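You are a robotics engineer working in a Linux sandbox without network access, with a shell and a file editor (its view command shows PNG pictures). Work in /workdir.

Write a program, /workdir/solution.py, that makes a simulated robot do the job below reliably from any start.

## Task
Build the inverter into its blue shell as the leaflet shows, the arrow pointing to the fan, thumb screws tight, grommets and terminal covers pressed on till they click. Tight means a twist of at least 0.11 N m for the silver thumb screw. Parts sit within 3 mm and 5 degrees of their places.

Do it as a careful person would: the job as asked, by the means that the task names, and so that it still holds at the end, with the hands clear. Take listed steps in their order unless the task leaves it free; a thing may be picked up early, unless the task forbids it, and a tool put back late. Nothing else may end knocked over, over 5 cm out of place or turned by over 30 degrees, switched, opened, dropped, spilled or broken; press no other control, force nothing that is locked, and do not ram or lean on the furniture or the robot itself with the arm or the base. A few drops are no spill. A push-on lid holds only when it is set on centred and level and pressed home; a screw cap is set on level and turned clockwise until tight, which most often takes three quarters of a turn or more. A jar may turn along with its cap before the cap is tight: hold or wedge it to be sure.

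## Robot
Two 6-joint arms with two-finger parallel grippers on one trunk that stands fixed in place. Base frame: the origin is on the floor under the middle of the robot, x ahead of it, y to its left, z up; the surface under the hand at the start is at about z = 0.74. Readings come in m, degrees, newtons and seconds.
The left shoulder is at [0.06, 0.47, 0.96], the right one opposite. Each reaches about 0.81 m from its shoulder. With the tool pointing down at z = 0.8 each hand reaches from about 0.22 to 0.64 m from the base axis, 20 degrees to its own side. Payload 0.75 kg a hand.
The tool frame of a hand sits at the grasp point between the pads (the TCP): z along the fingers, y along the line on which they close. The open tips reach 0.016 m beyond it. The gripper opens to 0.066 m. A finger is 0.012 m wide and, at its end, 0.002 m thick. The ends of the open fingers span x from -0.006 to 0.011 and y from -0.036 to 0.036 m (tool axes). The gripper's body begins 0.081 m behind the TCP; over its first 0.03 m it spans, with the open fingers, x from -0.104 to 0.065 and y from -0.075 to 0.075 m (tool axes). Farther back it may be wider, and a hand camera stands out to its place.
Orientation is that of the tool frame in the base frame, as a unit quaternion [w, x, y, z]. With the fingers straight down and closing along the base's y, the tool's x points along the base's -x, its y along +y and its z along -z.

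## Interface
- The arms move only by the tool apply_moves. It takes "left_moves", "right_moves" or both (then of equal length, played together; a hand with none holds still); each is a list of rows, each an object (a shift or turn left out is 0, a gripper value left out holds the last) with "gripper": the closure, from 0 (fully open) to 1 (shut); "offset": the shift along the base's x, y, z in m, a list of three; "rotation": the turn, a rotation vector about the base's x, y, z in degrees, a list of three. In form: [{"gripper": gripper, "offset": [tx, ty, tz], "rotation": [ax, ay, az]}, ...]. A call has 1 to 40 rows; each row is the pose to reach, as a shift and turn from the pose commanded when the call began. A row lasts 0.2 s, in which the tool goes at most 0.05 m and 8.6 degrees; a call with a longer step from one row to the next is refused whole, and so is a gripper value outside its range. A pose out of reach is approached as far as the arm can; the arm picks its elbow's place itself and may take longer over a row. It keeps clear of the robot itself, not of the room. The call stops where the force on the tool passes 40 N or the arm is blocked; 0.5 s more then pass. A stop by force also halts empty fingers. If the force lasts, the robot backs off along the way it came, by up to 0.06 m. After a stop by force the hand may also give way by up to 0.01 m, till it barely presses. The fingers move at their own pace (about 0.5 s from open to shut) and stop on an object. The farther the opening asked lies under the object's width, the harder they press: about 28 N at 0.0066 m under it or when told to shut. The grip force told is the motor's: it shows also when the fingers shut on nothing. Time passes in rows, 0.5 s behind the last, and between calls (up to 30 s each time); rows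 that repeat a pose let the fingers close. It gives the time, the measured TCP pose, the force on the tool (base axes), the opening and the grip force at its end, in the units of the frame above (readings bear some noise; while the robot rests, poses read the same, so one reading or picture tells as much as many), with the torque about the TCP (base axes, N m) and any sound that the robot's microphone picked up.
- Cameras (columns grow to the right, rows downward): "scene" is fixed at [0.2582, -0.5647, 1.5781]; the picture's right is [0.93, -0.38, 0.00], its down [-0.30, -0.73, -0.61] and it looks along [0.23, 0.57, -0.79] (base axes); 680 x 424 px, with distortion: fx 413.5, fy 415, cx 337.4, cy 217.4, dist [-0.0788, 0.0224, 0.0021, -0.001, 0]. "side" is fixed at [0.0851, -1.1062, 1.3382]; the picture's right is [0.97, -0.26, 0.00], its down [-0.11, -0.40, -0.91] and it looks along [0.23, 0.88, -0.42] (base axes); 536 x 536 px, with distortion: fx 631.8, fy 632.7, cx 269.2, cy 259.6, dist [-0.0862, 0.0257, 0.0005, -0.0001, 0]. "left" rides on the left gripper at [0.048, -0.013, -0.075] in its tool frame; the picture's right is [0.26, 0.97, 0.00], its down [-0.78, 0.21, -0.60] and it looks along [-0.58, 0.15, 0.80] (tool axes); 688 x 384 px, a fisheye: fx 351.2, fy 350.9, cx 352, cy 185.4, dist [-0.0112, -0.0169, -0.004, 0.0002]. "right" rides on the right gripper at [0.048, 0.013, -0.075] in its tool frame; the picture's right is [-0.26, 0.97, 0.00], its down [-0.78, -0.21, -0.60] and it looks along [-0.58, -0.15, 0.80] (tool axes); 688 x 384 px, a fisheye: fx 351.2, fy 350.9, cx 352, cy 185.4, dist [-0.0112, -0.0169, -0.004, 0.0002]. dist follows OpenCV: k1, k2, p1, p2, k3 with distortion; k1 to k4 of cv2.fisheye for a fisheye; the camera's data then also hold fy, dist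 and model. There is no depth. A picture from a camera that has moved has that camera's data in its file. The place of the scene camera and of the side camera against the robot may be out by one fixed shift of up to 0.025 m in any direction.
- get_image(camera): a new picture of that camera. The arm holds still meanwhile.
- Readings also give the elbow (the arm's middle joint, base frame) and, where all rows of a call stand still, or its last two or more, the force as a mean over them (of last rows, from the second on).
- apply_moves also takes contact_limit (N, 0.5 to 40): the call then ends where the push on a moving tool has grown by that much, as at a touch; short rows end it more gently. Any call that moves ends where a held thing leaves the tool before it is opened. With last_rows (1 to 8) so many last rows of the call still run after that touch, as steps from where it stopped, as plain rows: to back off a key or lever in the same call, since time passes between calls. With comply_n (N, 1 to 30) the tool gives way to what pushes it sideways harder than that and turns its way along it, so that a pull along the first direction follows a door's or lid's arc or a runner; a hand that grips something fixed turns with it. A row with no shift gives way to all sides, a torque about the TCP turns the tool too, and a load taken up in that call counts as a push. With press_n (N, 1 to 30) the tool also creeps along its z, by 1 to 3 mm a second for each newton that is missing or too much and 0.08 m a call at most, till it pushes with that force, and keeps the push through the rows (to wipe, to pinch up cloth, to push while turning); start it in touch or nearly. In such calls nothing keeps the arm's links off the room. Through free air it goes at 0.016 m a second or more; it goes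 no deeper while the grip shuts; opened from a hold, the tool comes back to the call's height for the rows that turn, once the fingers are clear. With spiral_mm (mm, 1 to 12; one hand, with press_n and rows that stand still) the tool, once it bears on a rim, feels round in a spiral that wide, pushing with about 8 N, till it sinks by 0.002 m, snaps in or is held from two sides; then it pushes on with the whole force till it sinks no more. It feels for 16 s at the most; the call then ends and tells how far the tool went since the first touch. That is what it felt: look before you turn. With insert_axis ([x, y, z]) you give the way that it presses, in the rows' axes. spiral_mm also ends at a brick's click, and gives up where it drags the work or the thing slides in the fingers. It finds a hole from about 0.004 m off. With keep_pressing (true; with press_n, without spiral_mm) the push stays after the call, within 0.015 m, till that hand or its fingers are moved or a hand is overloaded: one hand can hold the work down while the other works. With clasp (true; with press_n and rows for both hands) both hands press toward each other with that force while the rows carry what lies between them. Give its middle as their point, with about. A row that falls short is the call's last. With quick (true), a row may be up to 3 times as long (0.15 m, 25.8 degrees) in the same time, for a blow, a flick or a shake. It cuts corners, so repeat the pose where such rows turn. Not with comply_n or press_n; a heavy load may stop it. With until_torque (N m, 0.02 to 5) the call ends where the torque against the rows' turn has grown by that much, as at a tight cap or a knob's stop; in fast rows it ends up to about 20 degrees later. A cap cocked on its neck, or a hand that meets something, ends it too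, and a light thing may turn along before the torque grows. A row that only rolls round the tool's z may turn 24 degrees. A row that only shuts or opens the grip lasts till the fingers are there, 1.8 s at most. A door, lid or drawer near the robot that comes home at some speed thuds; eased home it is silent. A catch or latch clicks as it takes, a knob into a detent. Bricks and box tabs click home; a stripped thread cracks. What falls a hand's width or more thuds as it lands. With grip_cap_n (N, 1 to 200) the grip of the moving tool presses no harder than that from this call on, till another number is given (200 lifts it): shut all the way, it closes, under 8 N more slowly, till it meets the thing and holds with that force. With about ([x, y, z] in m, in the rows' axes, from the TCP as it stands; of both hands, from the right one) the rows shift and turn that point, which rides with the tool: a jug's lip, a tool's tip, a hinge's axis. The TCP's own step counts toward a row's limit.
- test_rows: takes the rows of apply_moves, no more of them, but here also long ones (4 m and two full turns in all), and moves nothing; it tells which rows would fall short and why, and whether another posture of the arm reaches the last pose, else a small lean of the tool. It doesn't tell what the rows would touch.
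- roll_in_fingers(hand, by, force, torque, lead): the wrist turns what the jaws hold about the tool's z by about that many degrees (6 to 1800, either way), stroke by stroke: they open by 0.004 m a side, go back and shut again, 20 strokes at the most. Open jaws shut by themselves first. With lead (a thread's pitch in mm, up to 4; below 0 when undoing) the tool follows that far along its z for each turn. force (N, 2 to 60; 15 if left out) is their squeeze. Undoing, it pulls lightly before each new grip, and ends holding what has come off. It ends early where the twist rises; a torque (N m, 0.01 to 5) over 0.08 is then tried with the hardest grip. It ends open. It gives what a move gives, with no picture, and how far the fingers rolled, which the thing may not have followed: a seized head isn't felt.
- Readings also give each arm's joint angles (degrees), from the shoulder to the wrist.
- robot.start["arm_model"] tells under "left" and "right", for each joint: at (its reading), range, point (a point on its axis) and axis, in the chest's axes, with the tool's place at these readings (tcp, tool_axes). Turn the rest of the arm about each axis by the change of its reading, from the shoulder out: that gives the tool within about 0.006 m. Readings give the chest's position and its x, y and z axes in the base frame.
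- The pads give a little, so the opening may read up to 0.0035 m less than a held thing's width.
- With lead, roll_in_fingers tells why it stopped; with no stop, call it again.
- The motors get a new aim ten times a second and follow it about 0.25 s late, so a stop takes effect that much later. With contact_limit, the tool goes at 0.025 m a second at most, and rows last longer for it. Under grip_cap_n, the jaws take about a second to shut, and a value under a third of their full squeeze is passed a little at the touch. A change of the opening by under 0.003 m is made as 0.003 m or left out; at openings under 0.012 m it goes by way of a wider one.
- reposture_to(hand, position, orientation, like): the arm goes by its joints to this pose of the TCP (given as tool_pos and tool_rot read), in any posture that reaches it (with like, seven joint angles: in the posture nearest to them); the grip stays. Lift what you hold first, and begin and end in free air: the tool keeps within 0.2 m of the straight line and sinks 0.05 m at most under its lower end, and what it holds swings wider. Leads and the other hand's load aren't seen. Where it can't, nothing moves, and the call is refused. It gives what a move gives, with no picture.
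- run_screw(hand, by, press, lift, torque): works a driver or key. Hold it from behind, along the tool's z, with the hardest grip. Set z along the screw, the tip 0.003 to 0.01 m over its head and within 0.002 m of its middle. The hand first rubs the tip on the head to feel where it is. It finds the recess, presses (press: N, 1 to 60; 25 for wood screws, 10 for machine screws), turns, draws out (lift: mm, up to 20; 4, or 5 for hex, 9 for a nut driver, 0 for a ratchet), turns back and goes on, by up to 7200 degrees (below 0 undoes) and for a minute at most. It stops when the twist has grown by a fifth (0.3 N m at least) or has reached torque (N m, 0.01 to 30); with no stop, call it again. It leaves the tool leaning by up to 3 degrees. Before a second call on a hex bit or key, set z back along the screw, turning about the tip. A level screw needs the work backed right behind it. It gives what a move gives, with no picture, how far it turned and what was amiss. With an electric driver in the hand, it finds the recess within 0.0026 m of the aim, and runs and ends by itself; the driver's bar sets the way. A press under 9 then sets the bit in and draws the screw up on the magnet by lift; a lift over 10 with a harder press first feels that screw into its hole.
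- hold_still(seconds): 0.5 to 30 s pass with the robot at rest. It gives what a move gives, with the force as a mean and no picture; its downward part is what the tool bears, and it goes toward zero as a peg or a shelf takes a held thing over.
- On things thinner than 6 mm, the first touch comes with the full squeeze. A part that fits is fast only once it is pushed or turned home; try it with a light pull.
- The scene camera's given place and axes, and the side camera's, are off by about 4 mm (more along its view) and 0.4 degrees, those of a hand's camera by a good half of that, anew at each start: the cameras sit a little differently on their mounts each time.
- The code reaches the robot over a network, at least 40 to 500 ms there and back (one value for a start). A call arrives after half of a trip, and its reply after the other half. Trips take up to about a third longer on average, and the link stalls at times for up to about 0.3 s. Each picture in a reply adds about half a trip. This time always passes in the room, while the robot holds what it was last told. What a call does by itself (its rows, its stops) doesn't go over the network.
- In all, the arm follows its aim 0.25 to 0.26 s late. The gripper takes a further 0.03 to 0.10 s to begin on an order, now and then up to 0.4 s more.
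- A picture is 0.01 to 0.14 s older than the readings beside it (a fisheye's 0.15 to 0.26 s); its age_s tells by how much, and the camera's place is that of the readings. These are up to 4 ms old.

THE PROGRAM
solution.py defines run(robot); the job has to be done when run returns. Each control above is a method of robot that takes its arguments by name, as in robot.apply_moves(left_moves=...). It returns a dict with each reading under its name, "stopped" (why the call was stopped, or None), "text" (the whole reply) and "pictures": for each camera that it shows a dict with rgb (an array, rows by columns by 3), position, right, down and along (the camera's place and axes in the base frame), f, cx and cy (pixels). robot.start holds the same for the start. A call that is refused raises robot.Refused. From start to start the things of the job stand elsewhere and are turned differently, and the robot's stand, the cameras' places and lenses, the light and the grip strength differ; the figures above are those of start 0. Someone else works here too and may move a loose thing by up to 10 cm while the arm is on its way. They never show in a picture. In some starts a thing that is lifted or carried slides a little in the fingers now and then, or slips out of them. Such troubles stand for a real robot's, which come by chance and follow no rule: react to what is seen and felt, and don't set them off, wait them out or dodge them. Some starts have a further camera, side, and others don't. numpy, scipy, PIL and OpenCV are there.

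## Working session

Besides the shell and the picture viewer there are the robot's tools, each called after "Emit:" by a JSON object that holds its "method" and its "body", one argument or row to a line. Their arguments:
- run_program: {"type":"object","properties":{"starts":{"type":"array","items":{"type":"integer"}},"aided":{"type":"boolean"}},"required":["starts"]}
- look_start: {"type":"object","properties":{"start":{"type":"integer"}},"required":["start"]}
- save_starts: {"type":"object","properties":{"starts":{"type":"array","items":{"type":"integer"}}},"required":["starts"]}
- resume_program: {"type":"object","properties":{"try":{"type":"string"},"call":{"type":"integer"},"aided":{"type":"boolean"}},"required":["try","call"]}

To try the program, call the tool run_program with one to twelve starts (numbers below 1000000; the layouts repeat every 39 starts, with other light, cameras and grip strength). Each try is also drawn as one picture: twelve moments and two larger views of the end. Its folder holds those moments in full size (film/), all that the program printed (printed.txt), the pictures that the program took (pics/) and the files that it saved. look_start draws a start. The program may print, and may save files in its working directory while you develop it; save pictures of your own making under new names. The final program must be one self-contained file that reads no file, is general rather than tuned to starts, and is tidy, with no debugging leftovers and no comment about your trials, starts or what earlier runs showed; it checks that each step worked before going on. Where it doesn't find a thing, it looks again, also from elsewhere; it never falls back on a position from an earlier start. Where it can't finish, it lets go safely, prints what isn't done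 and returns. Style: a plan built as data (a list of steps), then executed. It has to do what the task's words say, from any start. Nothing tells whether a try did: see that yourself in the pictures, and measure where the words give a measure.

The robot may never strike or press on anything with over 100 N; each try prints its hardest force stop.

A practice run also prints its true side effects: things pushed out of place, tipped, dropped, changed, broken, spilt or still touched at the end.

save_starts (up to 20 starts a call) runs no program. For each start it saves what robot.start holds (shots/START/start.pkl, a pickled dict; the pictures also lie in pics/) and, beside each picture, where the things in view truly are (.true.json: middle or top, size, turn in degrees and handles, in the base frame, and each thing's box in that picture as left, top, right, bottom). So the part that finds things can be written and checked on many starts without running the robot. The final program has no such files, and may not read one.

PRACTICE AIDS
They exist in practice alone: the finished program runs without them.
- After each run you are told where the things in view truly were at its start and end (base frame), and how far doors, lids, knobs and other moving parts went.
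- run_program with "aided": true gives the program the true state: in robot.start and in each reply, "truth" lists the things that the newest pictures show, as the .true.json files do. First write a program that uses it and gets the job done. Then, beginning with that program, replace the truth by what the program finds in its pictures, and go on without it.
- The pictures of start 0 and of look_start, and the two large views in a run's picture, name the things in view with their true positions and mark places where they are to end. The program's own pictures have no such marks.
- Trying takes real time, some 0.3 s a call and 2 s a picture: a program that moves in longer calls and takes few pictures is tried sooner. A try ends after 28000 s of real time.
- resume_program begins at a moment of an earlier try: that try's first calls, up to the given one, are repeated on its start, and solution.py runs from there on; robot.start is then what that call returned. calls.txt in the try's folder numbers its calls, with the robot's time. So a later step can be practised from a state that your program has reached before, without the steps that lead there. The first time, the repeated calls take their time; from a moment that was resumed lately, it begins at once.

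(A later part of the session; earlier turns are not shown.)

View /workdir/v/see.png

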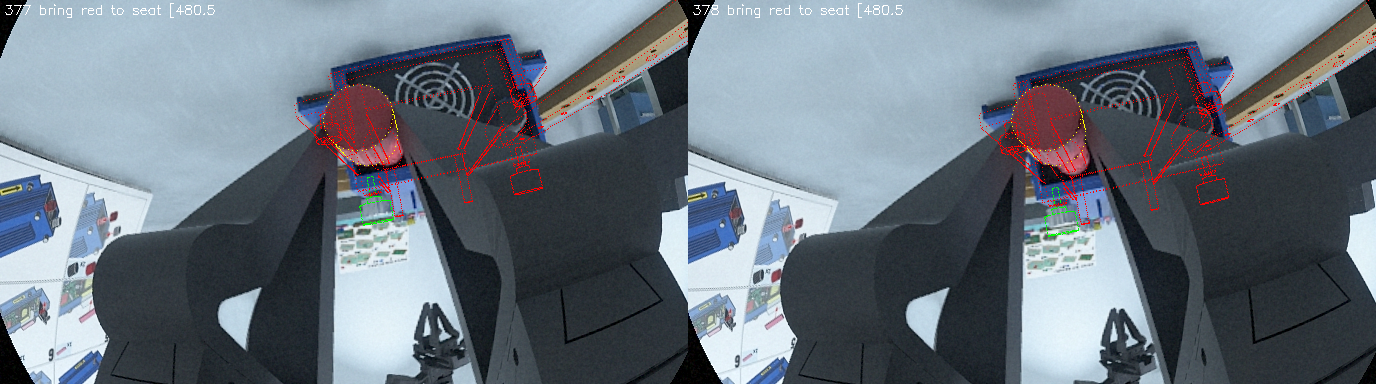

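```bash
cd /workdir && wc -l src/*.py && cat src/i_cell.py
```

```text
   129 src/a_geom.py
   127 src/b_model.py
   130 src/c_view.py
   141 src/d_fit.py
   274 src/e_parts.py
    58 src/f_arm.py
   170 src/g_world.py
   279 src/h_arm.py
   216 src/i_cell.py
   160 src/j_find.py
   162 src/k_survey.py
   253 src/l_ways.py
   178 src/m_stance.py
   454 src/n_skill.py
   302 src/o_fit.py
    61 src/p_plan.py
    85 src/q_run.py
  3179 total


# ---------------------------------------------------------------- the robot at its bench

EASY = np.array([30, 10, 80, 0, 80, 0])
PARKED = np.array([8, -14, 121, 0, 73, 0])
JOINT_SPARE = np.array([5, 2.5, 10, 15, 5, 12])
SLIP = carried(pose(PINCH), doubt([2.5, 0.3, 2.5], [1, 8, 1]))  # how a held part may slide, in the tool frame
DECOY = Shape([box((-20, 20), (-20, 20), (0, 15), "any")])
GAZES = np.array([turn(Z, b) @ turn(Y, 180 - s) @ turn(Z, r) for s in (8, 20, 32, 44) for b in range(0, 360, 20) for r in range(0, 360, 20)])


def hand(gap):
    return [(fingers(round(gap)), np.eye(4)), (HAND_BODY, np.eye(4))]


def room(pieces, T, scenery, far=0.01):
    """How far the pieces (shapes and their poses in a frame at T) keep from the scenery, up to `far`."""
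    for (shape, own), (other, there) in itertools.product(pieces, scenery):
        if far > -0.01:
            far = min(far, separation(shape, T @ own, other, there, max(far, 0.0)))
    return far


def headroom(pieces, T):
    """How far the pieces keep above the bench."""
    return min(apply(T @ own, shape.corners)[:, 2].min() for shape, own in pieces) - TABLE


def effort(arm, T, weight=0):
    """How much harder than at ease it is for an arm to work at each of many tool poses; infinite where it cannot.

    Far out, the shoulder is too weak to lift a `weight`. Poses like those at which work has lately been `spoilt` count as harder.
    """
    q = arm.joints_for_all(T)
    _, shoulder, elbow, twisted, pitch, roll = np.moveaxis(q, -1, 0)
    moment = (1.2 + weight) * np.linalg.norm(T[..., :2, 3] - arm.chain.shoulder[:2], axis=-1)
    moment += 3.65 * UPPER_ARM * np.sin(np.radians(shoulder + CROOK)) + 2 * FOREARM * np.sin(np.radians(shoulder + elbow))
    inside = ((q > JOINT_RANGE[0] + JOINT_SPARE) & (q < JOINT_RANGE[1] - JOINT_SPARE)).all(axis=-1)
    over = np.maximum(0, [(shoulder - 56) / 8, (shoulder - 63) / 1.2, (58 - elbow) / 15, np.minimum((48 - elbow) / 4, 3.5),
                          (elbow - 145) / 15, (35 - pitch) / 18, (pitch - 105) / 12, (abs(twisted) - 45) / 45, (abs(roll) - 130) / 25,
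                          np.sign(weight) * np.minimum((moment - 2.37) / 0.022, 5)])
    on_deck = ((T[..., 0, :] @ HAND_BULK < 0.22) & (T[..., 2, :] @ HAND_BULK < 0.885)).any(axis=-1)
    failed = sum(1.5 * np.exp(-(((T - S)[..., :2, 1:] / (0.2, 0.2, 0.02)) ** 2).sum(axis=(-1, -2))) for S in arm.spoilt)
    return np.where(inside & (T[..., 2, 2] < -0.35) & ~on_deck, (over ** 2).sum(axis=0) + failed, np.inf)


def spaced(arm, stops):
    """Joints in steps of one row along straight runs between the stops, easing off at both ends."""
    stops = np.array(stops)
    fine = np.vstack([np.linspace(a, b, 8, endpoint=False) for a, b in zip(stops, stops[1:])] + [stops[-1]])
    poses = [arm.chain.forward(q) for q in fine]
    rows = np.cumsum([0] + [max(np.divide(gap_between(a, b), (0.035, 7.0))) + 1e-6 for a, b in zip(poses, poses[1:])])
    marks = np.linspace(0, rows[-1], int(rows[-1]) + 2)[1:]
    marks = np.r_[marks[0] / 3, marks[:-1], marks[-1] - marks[0] * np.array([0.45, 0.15, 0])]
    return list(np.array([np.interp(marks, rows, column) for column in fine.T]).T)


class Cell:
    """The arms, the things, and the ways of the hands between them."""

    def __init__(self, robot):
        self.robot, self.belief, self.things = robot, Belief(), []
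        self.bench = Frame(self.belief, None, np.eye(4), doubt(0, 0))
        self.arms = [Arm(robot, side, self.belief) for side in ("left", "right")]
        self.arms[0].partner, self.arms[1].partner = self.arms[::-1]
        self.bounds, self.decoys, self.attempt = [], [], None

    def add(self, kind):
        self.things.append(Thing(self.belief, kind))
        return self.things[-1]

    def all(self, kind):
        return [t for t in self.things if t.kind is kind]

    def one(self, kind):
        return self.all(kind)[0]

    @property
    def unsure(self):
        """Whether something tall stands in an unknown place."""
        return any(thing.lost and thing.shape.high[2] > 0.04 for thing in self.things)

    def riders(self, thing):
        """A thing and all that is built into it."""
        return [thing] + [r for t in self.things if t.parent is thing for r in self.riders(t)]

    def scenery(self, without=()):
        """The shapes and poses of all that a hand may run into. What has been built in is taken to be just in its seat."""
        things = [(t.shape, t.pose if t.seat is None else self.one(LOWER).pose @ t.seat) for t in self.things if t not in without]
        return [(shape, T) for shape, T in things if T[2, 3] > 0] + self.bounds[1:] + [(DECK, np.eye(4))]

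    def miss(self, thing):
        """Note that a thing could not be had. In the end, a small one is taken for a decoy and looked for elsewhere."""
        thing.misses += 1
        if thing.kind.small and thing.rest and thing.misses % 3 == 0:
            self.decoys.append((DECOY, flat(*thing.middle[:2], 0)))
            thing.lose()

    # ---- looking

    def observe(self, arm, *doubted, only=None):
        """Take a picture and measure the things near the hand in it. The load and the `doubted` may have shifted."""
        view = arm.take(arm.picture())
        self.measure_in(view, only or self.things, doubted)
        return view

    def measure_in(self, view, things, doubted=()):
        eye, load = view.frame.pose[:3, 3], view.arm.load
        view.fits, view.missed = {}, {}
        for thing in sorted(things, key=lambda t: (t is not load, t not in doubted, -t.shape.radius)):
            ray, size = thing.middle - eye, thing.shape.radius
            if thing.watched and norm(ray) < 0.3 + size and angle_between(ray, view.T[:3, 2]) < 60 + np.degrees(size / norm(ray)):
                jolt = carried(inv(thing.T), SLIP) if thing is load else thing.play() if thing in doubted or thing.kind is LOWER else None
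                least = thing.kind.least + (0.15 if jolt is None and thing.kind.small else 0)
                screens = self.screening(thing, eye)
                aspects = [(thing.shape, screens, least)]
                if thing.kind.face and angle_between(-ray, thing.pose[:3, 2]) < 50:
                    whole = thing is not load and (thing.kind is not SCREW or thing.rest is not None and thing.rest.lying)
                    aspects = [(thing.kind.face, screens + [(view.fingers, view.arm.tool.pose)], 0.5)] + aspects * whole
                for aspect in aspects:
                    fit, believed = measure(view, thing, *aspect, jolt=jolt)
                    if believed:
                        break
                (view.fits if believed else view.missed)[thing] = fit

    def screening(self, thing, eye):
        """The things that may stand between the eye and this one."""
        ray, screens = thing.middle - eye, []
        for other in self.things:
            to = other.middle - eye
            aside = norm(to - ray * np.clip(to @ ray / (ray @ ray), 0, 1))
            if other is not thing and other.watched and aside < other.shape.radius + thing.shape.radius:
                screens.append((other.shape, other.pose))
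        return screens

    def look_at(self, target, distance, *doubted, unlike=None, arms=None):
        """Observe a point from the easiest free place; with `unlike`, from another side than in that picture."""
        options = []
        for arm in arms or self.arms:
            eyes = pose(target) @ GAZES @ shift(z=-distance)
            T = eyes @ turn(X, -10) @ inv(arm.camera.T)
            q = arm.joints_for_all(T)
            cost = effort(arm, T) + (np.arccos(-GAZES[:, 2, 2]) / 0.44) ** 2 + (((q - arm.q) / (200, 200, 200, 90, 200, 200)) ** 2).sum(axis=1)
            cost += arm.busy * 1e3 + (self.bounds == []) * 1e3 * np.maximum(0, T[:, 0, 3] - 0.57)
            if unlike is not None:
                cost += 4 * np.maximum(0, 1 - np.linalg.norm(eyes[:, :3, 3] - unlike.T[:3, 3], axis=1) / (0.7 * distance))
            options += [(cost[k], arm, T[k]) for k in np.argsort(cost)[:150] if cost[k] < 100]
        safe = 0.07 if self.unsure else 0.035
        for _, arm, T in sorted(options, key=lambda option: option[0]):
            if headroom(hand(FINGER_TRAVEL), T) > safe and room(hand(FINGER_TRAVEL), T, self.scenery(), 0.02) > 0.015:
                self.travel(arm, T, None if arm.load else FINGER_TRAVEL)
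                return self.observe(arm, *doubted)
        if distance < 0.23:
            return self.look_at(target, distance + 0.04, *doubted, unlike=unlike, arms=arms)
        raise Blind("there is no place to look from")

    # ---- moving

    def route(self, arm, goal, lowest):
        """Joints by which the hand and its load get to a goal through free air, crossing no lower than `lowest`."""
        other = arm.partner
        scenery = self.scenery(self.riders(arm.load) if arm.load else ()) + [(shape, other.tool.pose) for shape, _ in hand(other.gap)]
        pieces = hand(arm.gap) + ([(arm.load.shape, arm.load.T)] if arm.load else [])

        def room_at(q):
            T = arm.pose_at(q)
            return room(pieces, T, scenery, min(0.02, headroom(pieces, T)))

        def raised(q, height):
            T = arm.pose_at(q)
            inward = unit((arm.chain.shoulder - T[:3, 3]) * (1, 1, 0))
            tries = (arm.joints_for(pose(height * (Z + k * inward)) @ T) for k in ((0.8, 0.4, 0) if q[2] < 55 else (0, 0.4, 0.8, -0.6)))
            return next((r for r in tries if r is not None and room_at(r) > min(0.012, room_at(q))), q)

        start, best = arm.q, (-1.0, None)
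        ends = room_at(start), room_at(goal)
        tops = [arm.pose_at(q)[2, 3] for q in (start, goal)]
        for level, via in [(z, []) for z in (0, 0.83, 0.86, 0.89, 0.93, 0.98) if z >= lowest] + [(z, [EASY]) for z in (0.9, 1.0)]:
            stops = [raised(q, level - z) if level > z + 0.01 else q for q, z in zip((start, goal), tops)]
            between = [np.r_[(start + goal)[0] / 2, q[1:3] - 15, q[3:5], (start + goal)[5] / 2] for q in via]
            path = spaced(arm, [start, stops[0]] + between + [stops[1], goal])
            worst = 1.0
            for k, q in enumerate(path[:-1]):
                need = min(0.015, ends[0] + 0.002 * k, ends[1] + 0.002 * (len(path) - 2 - k)) - MM
                worst = min(worst, room_at(q) - need)
                if worst < best[0]:
                    break
            if worst >= 0:
                return path
            best = max(best, (worst, path), key=lambda pair: pair[0])
        if best[0] < -0.008:
            raise Trouble("the %s hand has no free way" % arm.side)
        return best[1]

    def travel(self, arm, T, gap=None):
        """Take a hand to a pose, round all that is known to be in the way."""
        goal = arm.reach(T)
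        if not arm.partner.busy:
            self.park(arm.partner)
        self.go(arm, goal, gap)

    def go(self, arm, goal, gap=None):
        """Far out, the joints' friction may pass for a blow. So a stopped hand tries once more, higher up and closer in."""
        load = arm.load
        for last, lowest in enumerate((0.86 * self.unsure, 0.89)):
            arm.regain_aim()
            try:
                return arm.steer(self.route(arm, goal, lowest), gap)
            except Stopped:
                if last or arm.load is not load:
                    raise

    def park(self, arm):
        if np.abs(arm.q - PARKED)[:5].max() > 5:
            self.go(arm, np.r_[PARKED[:5], arm.q[5] / 2])
```

```bash
cd /workdir && cat src/n_skill.py
```

```text
# ---------------------------------------------------------------- picking up and putting down

TIPS = pose(PINCH) @ turn(X, 180)
SHORT = 0.0025  # how far above an entry a part is lined up


def sight(cell, arm, thing):
    """Observe a thing that ought to be in view, and give it up for lost if it is not."""
    view = cell.observe(arm, thing)
    if thing.rest and thing.kind is not LOWER and thing not in view.fits:
        as_it_lies = thing.rest._replace(T=pose((0, 0, thing.pose[2, 3] - TABLE), thing.pose[:3, :3]), turns=1)
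        found = match([view], thing.shape, [as_it_lies], thing.middle)
        if found and found.score > thing.kind.sure:
            thing.lie(found.T, thing.rest, 3, 4)
            cell.measure_in(view, [thing], [thing])
    glinting = thing.kind is SCREW and thing.rest and thing.rest.lying and Chart(thing.pose[:3, 3], 0.005, MM).share([view], "silver").mean() > 0.5
    if not (glinting or set(cell.riders(thing)) & set(view.fits)):
        thing.lose()
        raise Trouble("the %s is not where it was" % thing.name)


def close_in(cell, leg):
    """Bring the open fingers round a thing and shut them. On the pad, they must stay above the heat sink."""
    arm, thing, grasp = leg.arm, leg.thing, leg.grasp
    perched = thing.kind is PAD and thing.middle[2] > TABLE + 0.04
    thing.respin(inv(thing.pose) @ leg.pick if thing.kind.sides > 1 else np.eye(4))

    def goal(short):
        return shift(z=0.0016 * perched) @ thing.pose @ grasp.T @ shift(z=-short)

    planned = goal(0)
    cell.attempt = arm, planned
    cell.travel(arm, goal(0.04), grasp.opening)
    for short, pace in ((0.015, 0.025), (0, 0.006)):
        sight(cell, arm, thing)
        if max(np.divide(gap_between(planned, goal(0)), (0.012, 14))) > 1:
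            raise Trouble("the %s lies otherwise than it seemed" % thing.name)
        arm.glide(goal(short), pace=pace, free=short > 0)
    near = arm.settle(goal(0) @ TIPS, TIPS, (1.0, 1.0, 0.6 if grasp.width < 2 or thing.kind is PAD else 0.8, 1.5, 1.5, 1.5), tries=8) < 7
    if near:
        arm.grip(0)
    if not (near and holds(arm, grasp)):
        arm.grip(grasp.opening)
        arm.draw_back(0.04)
        thing.loosen(thing.play())
        cell.miss(thing)
        raise Trouble("the fingers did not shut on the %s as they should" % thing.name)


def holds(arm, grasp):
    return min(grasp.width - 2, 0.85 * grasp.width - 1) < arm.gap < grasp.width + 1.2 if grasp.width else arm.gap > 2


def grasped(leg):
    """A part's pose in the tool frame once the fingers have shut on it and drawn it between them."""
    pinch = leg.grasp.T @ pose(PINCH)
    slid = twist(inv(leg.thing.pose @ pinch) @ leg.arm.tool.pose @ pose(PINCH)) * (1, 0, 1, 0, 1, 0)
    return pose(PINCH) @ inv(untwist(slid)) @ inv(pinch)


def pick(cell, leg):
    """Take hold of a thing and lift it."""
    if leg.opener:
        return retilt(cell, leg)
    close_in(cell, leg)
    lift(cell, leg)


def lift(cell, leg):
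    arm, thing, held = leg.arm, leg.thing, grasped(leg)
    spread = doubt([2, 0.4, 2], [1, 1.2, 1]) if thing.kind is SCREW else doubt([1.2, 0.4, 1.2], [1.5, 3, 1.5])
    thing.put(arm.tool, held, carried(inv(held) @ pose(PINCH), spread))
    arm.load, arm.leg, arm.busy, thing.haunts, thing.misses = thing, leg, True, [thing.middle], 0
    arm.glide(pose(thing.kind.rise * Z if thing.rest else 0.03 * thing.pose[:3, 2]) @ arm.tool.pose, pace=0.012, free=False)
    if thing.kind.small:
        arm.draw_back(0.02)
    check_load(cell, arm)


def check_load(cell, arm, *doubted, alone=False):
    """Observe, and make sure that the hand still holds its part. The liner is too thin to show in the fingers' gap."""
    thing = arm.load
    view = cell.observe(arm, *doubted, only=[thing] * alone)
    gone = thing.kind is LINER and thing not in view.fits and np.percentile(Chart(thing.middle, 0.025, MM).share([view], "pale"), 80) < 0.4
    if gone or not holds(arm, arm.leg.grasp):
        arm.drop()
        raise Trouble("the %s has left the fingers" % thing.name)
    return view


class Berth:
    """A held part and the place that it is going to. The z of `upright`, in the part's frame, is the way out of that place."""

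    def __init__(self, cell, leg):
        self.cell, self.arm, self.thing, self.site, self.lean = cell, leg.arm, leg.thing, leg.site, np.eye(4)
        self.host, self.entry, self.place, self.opening = leg.site.host, leg.site.entry, leg.place, leg.grasp.opening
        self.leg, self.clicked = leg, False
        self.upright = pose(R=(self.host.pose @ self.place)[:3, :3].T) if leg.site.rest and leg.site.rest.lying else np.eye(4)

    @property
    def lead(self):
        return self.thing.T @ self.upright @ self.entry.lead

    @property
    def target(self):
        return self.host.pose @ self.place @ self.upright

    @property
    def axis(self):
        return self.target[:3, 2]

    @property
    def off(self):
        """The part's twist from its place."""
        return twist(inv(self.target @ self.lean) @ self.thing.pose @ self.upright)

    def goal(self, height):
        """The tool's pose with the part that far out of its place."""
        return self.target @ shift(z=height) @ self.lean @ inv(self.thing.T @ self.upright)

    def look(self):
        """Measure the load, and what is round it unless that would upset the aim at a hole."""
        return check_load(self.cell, self.arm, self.cell.one(LOWER), alone=self.entry.hole is not None)

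    def peek(self, points, share, height, stride, allowed=lambda T: True):
        """Observe from a height over the place, as far aside as it takes for the hand to leave a share of some points in sight."""
        arm, thing, last, over = self.arm, self.thing, self.arm.view, self.goal(height)

        def shows(T):
            camera = inv(T @ arm.camera.T)
            seen = in_sight(last, apply(camera, points), [(last.fingers, camera @ T), (thing.shape, camera @ T @ thing.T)])
            return seen.mean() >= share and allowed(T)

        steps = sorted(itertools.product(np.arange(-6, 7) * stride, repeat=2), key=norm)
        arm.glide(next(filter(shows, (pose((*step, 0)) @ over for step in steps)), over), pace=0.012)
        return check_load(self.cell, arm, self.cell.one(LOWER))

    def approach(self):
        """Bring the part over its place. Before a seat, make sure of the case, if need be by looking past the part."""
        cell, arm, case, height = self.cell, self.arm, self.cell.one(LOWER), self.entry.heights[0] + self.entry.hover

        def easy(T):
            return (effort(arm, T) < effort(arm, arm.tool.pose) + 1.5
                    and room(hand(arm.gap) + [(self.thing.shape, self.thing.T)], T, cell.scenery([self.thing])) > 0.008)

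        cell.attempt = arm, self.goal(0)
        cell.travel(arm, self.goal(height))
        if case in check_load(cell, arm, case).fits or self.site.seat is None:
            return
        miss = self.peek(apply(case.pose, case.shape.footprint[::4]), 0.22, height, 0.022, easy).missed.get(case)
        if miss and miss.seen > 100 and miss.cover < 0.22:
            raise Trouble("the case is not where it was")
        arm.glide(self.goal(height), pace=0.012)

    def find_hole(self, view):
        """The pose of the mouth of the entry's hole, if that shows in a picture."""
        fit = fit_shape(view, self.entry.hole, self.host.pose @ self.place, doubt([2, 2, 0.01], 0.01), (10, 6, 4, 2, 2))
        return fit.T @ pose(self.entry.hole.middle) if fit.cover > 0.7 else None

    def touch_down(self):
        """Stand the part's tip beside the entry's hole, which tells how far it stands out of the fingers."""
        arm, belief, hole = self.arm, self.cell.belief, self.entry.hole
        top = (hole.middle - self.entry.lead[:3, 3])[2] if hole else self.entry.heights[0]
        self.lean = pose(0.006 * self.place[0, :3])
        arm.glide(self.goal(top + 0.005), pace=0.012)
        last = np.inf
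        for height in top + np.arange(1, -10, -2) * MM:
            arm.glide(self.goal(height), pace=0.003, free=False)
            sunk, last = last - self.off[2], self.off[2]
            if last > height + 0.003 and sunk < 0.0008:
                slope = self.thing.slope(self.host)[2:3]
                belief.learn(slope, slope @ belief.P @ slope.T + (0.2 * MM) ** 2, [top - last], 0)
                arm.glide(self.goal(top + 0.008), pace=0.004, free=False)
                return
        raise Trouble("the %s meets nothing where it should" % self.thing.name)

    def aim(self):
        """Look at the entry's hole from where the hand does not hide it, and move the place to where it shows."""
        arm, thing = self.arm, self.thing
        view = self.peek(apply(self.host.pose @ self.place, self.entry.hole.rim * (2, 2, 1)), 1, self.entry.heights[0] + 0.014, 0.004)
        if thing not in view.fits or angle_between((arm.leg.grasp.T @ thing.T)[:3, 2], Z) > 8:
            raise Trouble("the %s has turned in the fingers" % thing.name)
        mouth = self.find_hole(view)
        if mouth is None:
            raise Trouble("the hole for the %s is not to be seen" % thing.name)
        bore = find_bore(view, mouth, (self.host.pose @ self.site.seat)[:3, 3])
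        mouth = mouth @ pose(bore * min(1.0, 0.5 + 0.3 * MM / (norm(bore) + 1e-6)))
        self.place = inv(self.host.pose) @ mouth @ pose(-self.entry.hole.middle)

    def enter(self, height):
        """Line the part up over a height at which it may catch, and take it a little way past."""
        arm = self.arm
        arm.glide(self.goal(height + 0.006), pace=0.012, free=height == self.entry.heights[0])
        if self.off[2] > height + 0.016:
            self.back_out()
            raise Trouble("something is in the way of the %s" % self.thing.name)
        for good_enough in (np.inf,) if self.entry is FLAT_ENTRY else (0, 2, np.inf):
            self.look()
            if arm.settle(self.goal(height) @ self.lead, self.lead, self.entry.slack, SHORT) < good_enough:
                break
        arm.advance(self.lead, min(SHORT + 0.003, self.off[2] + 0.001))

    def rub(self, force, reach):
        self.arm.rub(self.goal(self.off[2] - 0.0015), self.lead, force, reach * MM)

    def sink(self, depth):
        """Ease the part down to a height, rubbing it free where it catches. Tells whether it got there."""
        rubs, stride = 0, 0.003
        for _ in range(15):
            height = max(depth, self.off[2] - stride)
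            if self.off[2] > max(depth, 0) + 0.001:
                self.arm.glide(self.goal(height), pace=0.003, free=False)
            if height > depth and self.off[2] < height + stride / 2:
                stride = 0.008
                continue
            if height == depth or rubs % 2:
                self.look()
            if self.off[2] < max(depth, 0) + (0.0012 + self.entry.give * min(rubs, 3) if self.entry.rubs else 0.0035):
                return True
            if rubs == len(self.entry.rubs):
                break
            self.rub(*self.entry.rubs[rubs])
            rubs, stride = rubs + 1, 0.004
        return False

    def back_out(self):
        self.arm.glide(self.goal(self.entry.heights[0] + 0.012), pace=0.006, free=False)

    def work_in(self):
        """Take the part past each height at which it may catch, and down as far as it goes freely.

        The tip of a small part is hidden from the camera, so it is also tried to either side along the fingers' faces.
        """
        heights = self.entry.heights
        for aside in (0, 1.1, -1.1, 0, 2.2, -2.2) if self.thing.kind.small else (0, 0, 0):
            self.lean = shift(y=aside * MM)
            if self.entry.hole:
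                self.aim()
            for height, stop in zip(heights, [h + 0.006 for h in heights[1:]] + [self.entry.depth]):
                self.enter(height)
                if not self.sink(stop):
                    break
            else:
                return
            self.back_out()
        raise Trouble("the %s does not go in" % self.thing.name)

    def insert(self):
        self.approach()
        self.work_in()

    def release(self, opening=None):
        """Open the fingers, and take the part to stay where it is, or to drop flat if it leans."""
        arm, thing, rest = self.arm, self.thing, self.site.rest
        arm.relax()
        arm.grip(opening or self.opening)
        arm.unload()
        if rest:
            thing.lie(self.host.pose @ self.place, rest, 3, 5)
        else:
            off = self.off * ((0, 0, self.off[2] > 0, 0, 0, 0) if thing.kind.small else (0.5, 0.5, 0, 0, 0, 0.5))
            thing.put(self.host, self.place @ untwist(off * (self.lean[2, 2] == 1)), 0)
            thing.loosen(thing.play())
        thing.rest, thing.seat, thing.berth, self.lean = rest, self.site.seat, self, np.eye(4)
        self.cell.one(LOWER).loosen(self.cell.one(LOWER).leeway([0.7, 0.7, 0], [0, 0, 0.4]))

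    def let_go(self, opening=None):
        self.release(opening)
        self.arm.draw_back(0.05 if self.thing.kind is LINER else 0.035)

    def seen(self):
        """Whether the part shows about where it was let go, from here or else from other sides."""
        cell, thing = self.cell, self.thing
        view = cell.observe(self.arm, thing)
        for astray in (0, 1):
            if thing not in view.fits:
                thing.loosen(astray * thing.leeway([3, 3, 5], 5))
                view = cell.look_at(thing.middle, 0.14 + 0.8 * thing.shape.radius, thing, unlike=view)
        return thing in view.fits

    def confirm(self):
        if not self.seen():
            self.thing.lose()
            raise Trouble("the %s is not to be seen in its place" % self.thing.name)

    def seated(self):
        """Whether the part is in its seat. A small one that was given up for lost may have been found there again."""
        thing = self.thing
        if thing.kind.small and thing.rest and self.axis @ thing.pose[:3, 2] > 0.9 and norm(self.off[:3] * (1, 1, 0.25)) < 0.005:
            thing.put(self.host, self.place, thing.leeway([1, 1, 4], [2, 2, 0]))
            thing.rest, thing.seat = None, self.site.seat
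        return thing.seat is not None

    @property
    def home(self):
        """Whether the part is believed to sit in its place."""
        if self.thing.kind.small:
            return abs(self.off[2]) < (0.003 if self.thing.kind is SCREW else 0.0013)
        return norm(self.off[:3] * (1, 1, 0.8)) < 0.0028 and np.degrees(norm(self.off[3:])) < 4.5


def anchored(leg):
    """The leg with its place told in the frame of the site's host, so that it follows what is learnt of the host."""
    return leg._replace(place=inv(leg.site.host.pose) @ leg.place)


def put_down(cell, leg):
    """Leave a held part at a site where it rests. One that may roll is looked for anew."""
    berth = Berth(cell, leg)
    berth.insert()
    berth.let_go()
    if leg.site.rest.lying or not berth.seen():
        leg.thing.lose()
        if not seek(cell, leg.thing):
            raise Trouble("the %s is nowhere to be seen" % leg.thing.name)


def shift_part(cell, leg):
    leg = anchored(leg)
    pick(cell, leg)
    put_down(cell, leg)


def retilt(cell, leg):
    """Take an end with one tilt, and change that. It cannot stand alone, so it stands on the bench between the slack fingers."""
    arm, thing, grasps = leg.arm, leg.thing, [leg.opener, leg.grasp]
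    scenery, poses = cell.scenery([thing]), level_poses(np.arange(0.3, 0.6, 0.025), np.arange(-0.4, 0.41, 0.025), range(0, 360, 15))
    poses = poses[Floor(scenery + cell.bounds).clearance(thing.shape, poses) > 0.02]
    costs = reach_costs(cell, grasps, poses)[:, cell.arms.index(arm)].sum(axis=1) + strides(poses, leg.pick) / 5
    roomy_ones = (poses[k] for k in np.argsort(costs)[:400] if costs[k] < NEVER and sum(crowding(g, poses[k], scenery) for g in grasps) < 0.5)
    if (at := next(roomy_ones, None)) is None:
        raise NoWay("there is no room to stand the %s" % thing.name)
    first = leg._replace(grasp=leg.opener, opener=None, site=Site(at, 0, cell.bench, FLAT_ENTRY, thing.rest), place=at)
    pick(cell, first)
    berth = Berth(cell, first)
    berth.insert()
    at = levelled(thing.pose)
    berth.release(leg.grasp.width + 4)
    try:
        thing.lie(at, thing.rest, 1, 1)
        arm.glide(at @ leg.grasp.T, pace=0.012, free=False)
        arm.settle(at @ leg.grasp.T @ TIPS, TIPS, (1.5, 1.5, 1.5, 2, 2, 2), tries=4)
    finally:
        arm.grip(0)
        lift(cell, leg)


def fetch(cell, step):
    """Get a part for a step into the hand that can build it in, by way of other sites if need be. Returns the last leg."""
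    parts, host, case = loose(cell, step.kind), cell.one(step.host), cell.one(LOWER)
    for _ in range(8):
        sites = resting_sites(cell, parts)
        goals = [Site(host.pose @ (seat if host is case else inv(host.seat) @ seat), np.inf, host, step.entry, None, seat)
                 for seat in free_seats(cell, step)]
        prices = np.r_[np.full(len(sites), np.inf), finishing(cell, step, np.array([goal.T for goal in goals]))]
        _, legs = Relay(cell, parts, sites + goals, step.slants).way(prices)
        if not legs:
            if not (step.kind.small and any(set_aside(cell, part, case.pose[None], True) for part in parts)):
                break
        elif len(legs) == 1:
            leg = anchored(legs[0])
            pick(cell, leg)
            return leg
        elif blocking := [t for t in strewn(cell) if step.kind is UPPER and under(t.middle[None], legs[0].place[None], 0.025).any()]:
            if not set_aside(cell, blocking[0], np.array([case.pose, legs[0].place])):
                break
        else:
            shift_part(cell, legs[0])
            parts = [legs[0].thing]
    for part in parts:
        cell.miss(part)
    raise NoWay("there is no way to bring the %s" % step.kind.name)


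def rough_grasps(cell, thing):
    """The best few rough grasps on a thing that lies on its side where no proper grasp can be had."""
    if not (thing.rest and thing.rest.lying) or np.isfinite(Relay(cell, [thing], []).holds(vetted=True)).any():
        return []
    costs = Relay(cell, [thing], [], grasps=thing.kind.rough_grasps).holds(vetted=True).min(axis=0)
    return [thing.kind.rough_grasps[k] for k in np.argsort(costs)[:8] if np.isfinite(costs[k])]


def set_aside(cell, thing, sweep, roughly=False):
    """Take a small part out of the way of the case, best to where both hands reach it. Tells whether there was a way."""
    sites = [site for site in resting_sites(cell, [thing]) if not roughly or site.rest.lying]
    grasps = rough_grasps(cell, thing) if roughly else thing.kind.grasps
    if not (sites and grasps):
        return False
    points, proper = np.array([site.T[:3, 3] for site in sites]), Relay(cell, [thing], sites)
    reach = np.minimum(np.minimum.reduceat(proper.cost.min(axis=2), proper.first)[1:], 3).sum(axis=1) / 2
    prices = proper.fees[1:] + reach + under(points, sweep, 0.07).any(axis=0)
    prices[in_the_way(cell, points, sweep).any(axis=0)] = np.inf
    _, legs = (Relay(cell, [thing], sites, grasps=grasps) if roughly else proper).way(prices)
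    if legs:
        shift_part(cell, legs[0])
    return bool(legs) or not roughly and set_aside(cell, thing, sweep, True)


def locate_case(cell):
    """Look at the whole case. Its edges alone do not tell if it has shifted far along itself."""
    case = cell.one(LOWER)
    view, riders = cell.look_at(case.middle, 0.25, case), cell.riders(case)
    rests = [case.rest._replace(T=turn(Z, heading(case.pose[:3, 0]) + angle), turns=1) for angle in range(-24, 25, 6)]
    if found := match([view], joined(riders), rests, case.middle, cell.scenery(riders)[:-1]):
        old, new = (fit_shape(view, case.shape, T, doubt([6, 6, 0.3], [0.15, 0.15, 5]), (20, 14, 10, 6, 4, 2, 2)) for T in (case.pose, found.T))
        if new.cover > old.cover and max(np.divide(gap_between(new.T, case.pose), (0.006, 5))) > 1:
            case.lie(levelled(new.T), case.rest, 3, 3)
            cell.measure_in(view, riders, [case])
    if not set(riders) & set(view.fits):
        case.lose()
        raise Trouble("the case is not where it was")


def slide(cell, move):
    """Drag the case along the bench."""
    arm, case, grasp = move.leg.arm, move.leg.thing, move.leg.grasp
    close_in(cell, move.leg)
    try:
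        for stop in [*move.sweep[3:-2:3], move.leg.place, move.leg.place]:
            if max(np.divide(gap_between(case.pose, stop), (0.005, 4))) > 1:
                hold = inv(levelled(case.pose)) @ levelled(arm.tool.pose @ inv(grasp.T)) @ grasp.T
                pull = arm.yielding(3.5 * unit((stop @ hold - arm.tool.pose)[:3, 3] * (1, 1, 0)) - 1.5 * Z, PINCH)
                arm.play([aim + pull for aim in arm.aims_for(arm.line(stop @ hold, 0.012))[:-1]])
                arm.relax()
                case.lie(levelled(arm.tool.pose @ inv(hold)), case.rest, 3, 3)
                cell.observe(arm, case)
    finally:
        arm.grip(grasp.opening)
        case.loosen(case.leeway([1.5, 1.5, 0], [0, 0, 1]))
        arm.draw_back(0.05)
    locate_case(cell)


def stand_case(cell, stances, steps):
    """Move the case, as far as that helps, to where the hands reach what comes next. Small parts are kept clear of it."""
    case, stuck, trifles = cell.one(LOWER), [], 0
    for _ in range(20):
        move = stances.move(steps, stuck)
        trifles += bool(move and strides(case.pose, move.leg.place) < 0.15)
        if trifles > 2 and move and strides(case.pose, move.leg.place) < 0.15:
            move = None
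        sweep = move.sweep if move else case.pose[None]
        later = [t for t in strewn(cell) if move or t.kind is not steps[0].kind]
        blocking = [t for t in later if t not in stuck and in_the_way(cell, t.middle[None], sweep).any()]
        if blocking:
            stuck += [] if set_aside(cell, blocking[0], sweep) else blocking[:1]
        elif move is None:
            return
        elif move.leg.site.entry:
            shift_part(cell, move.leg)
        else:
            slide(cell, move)
```

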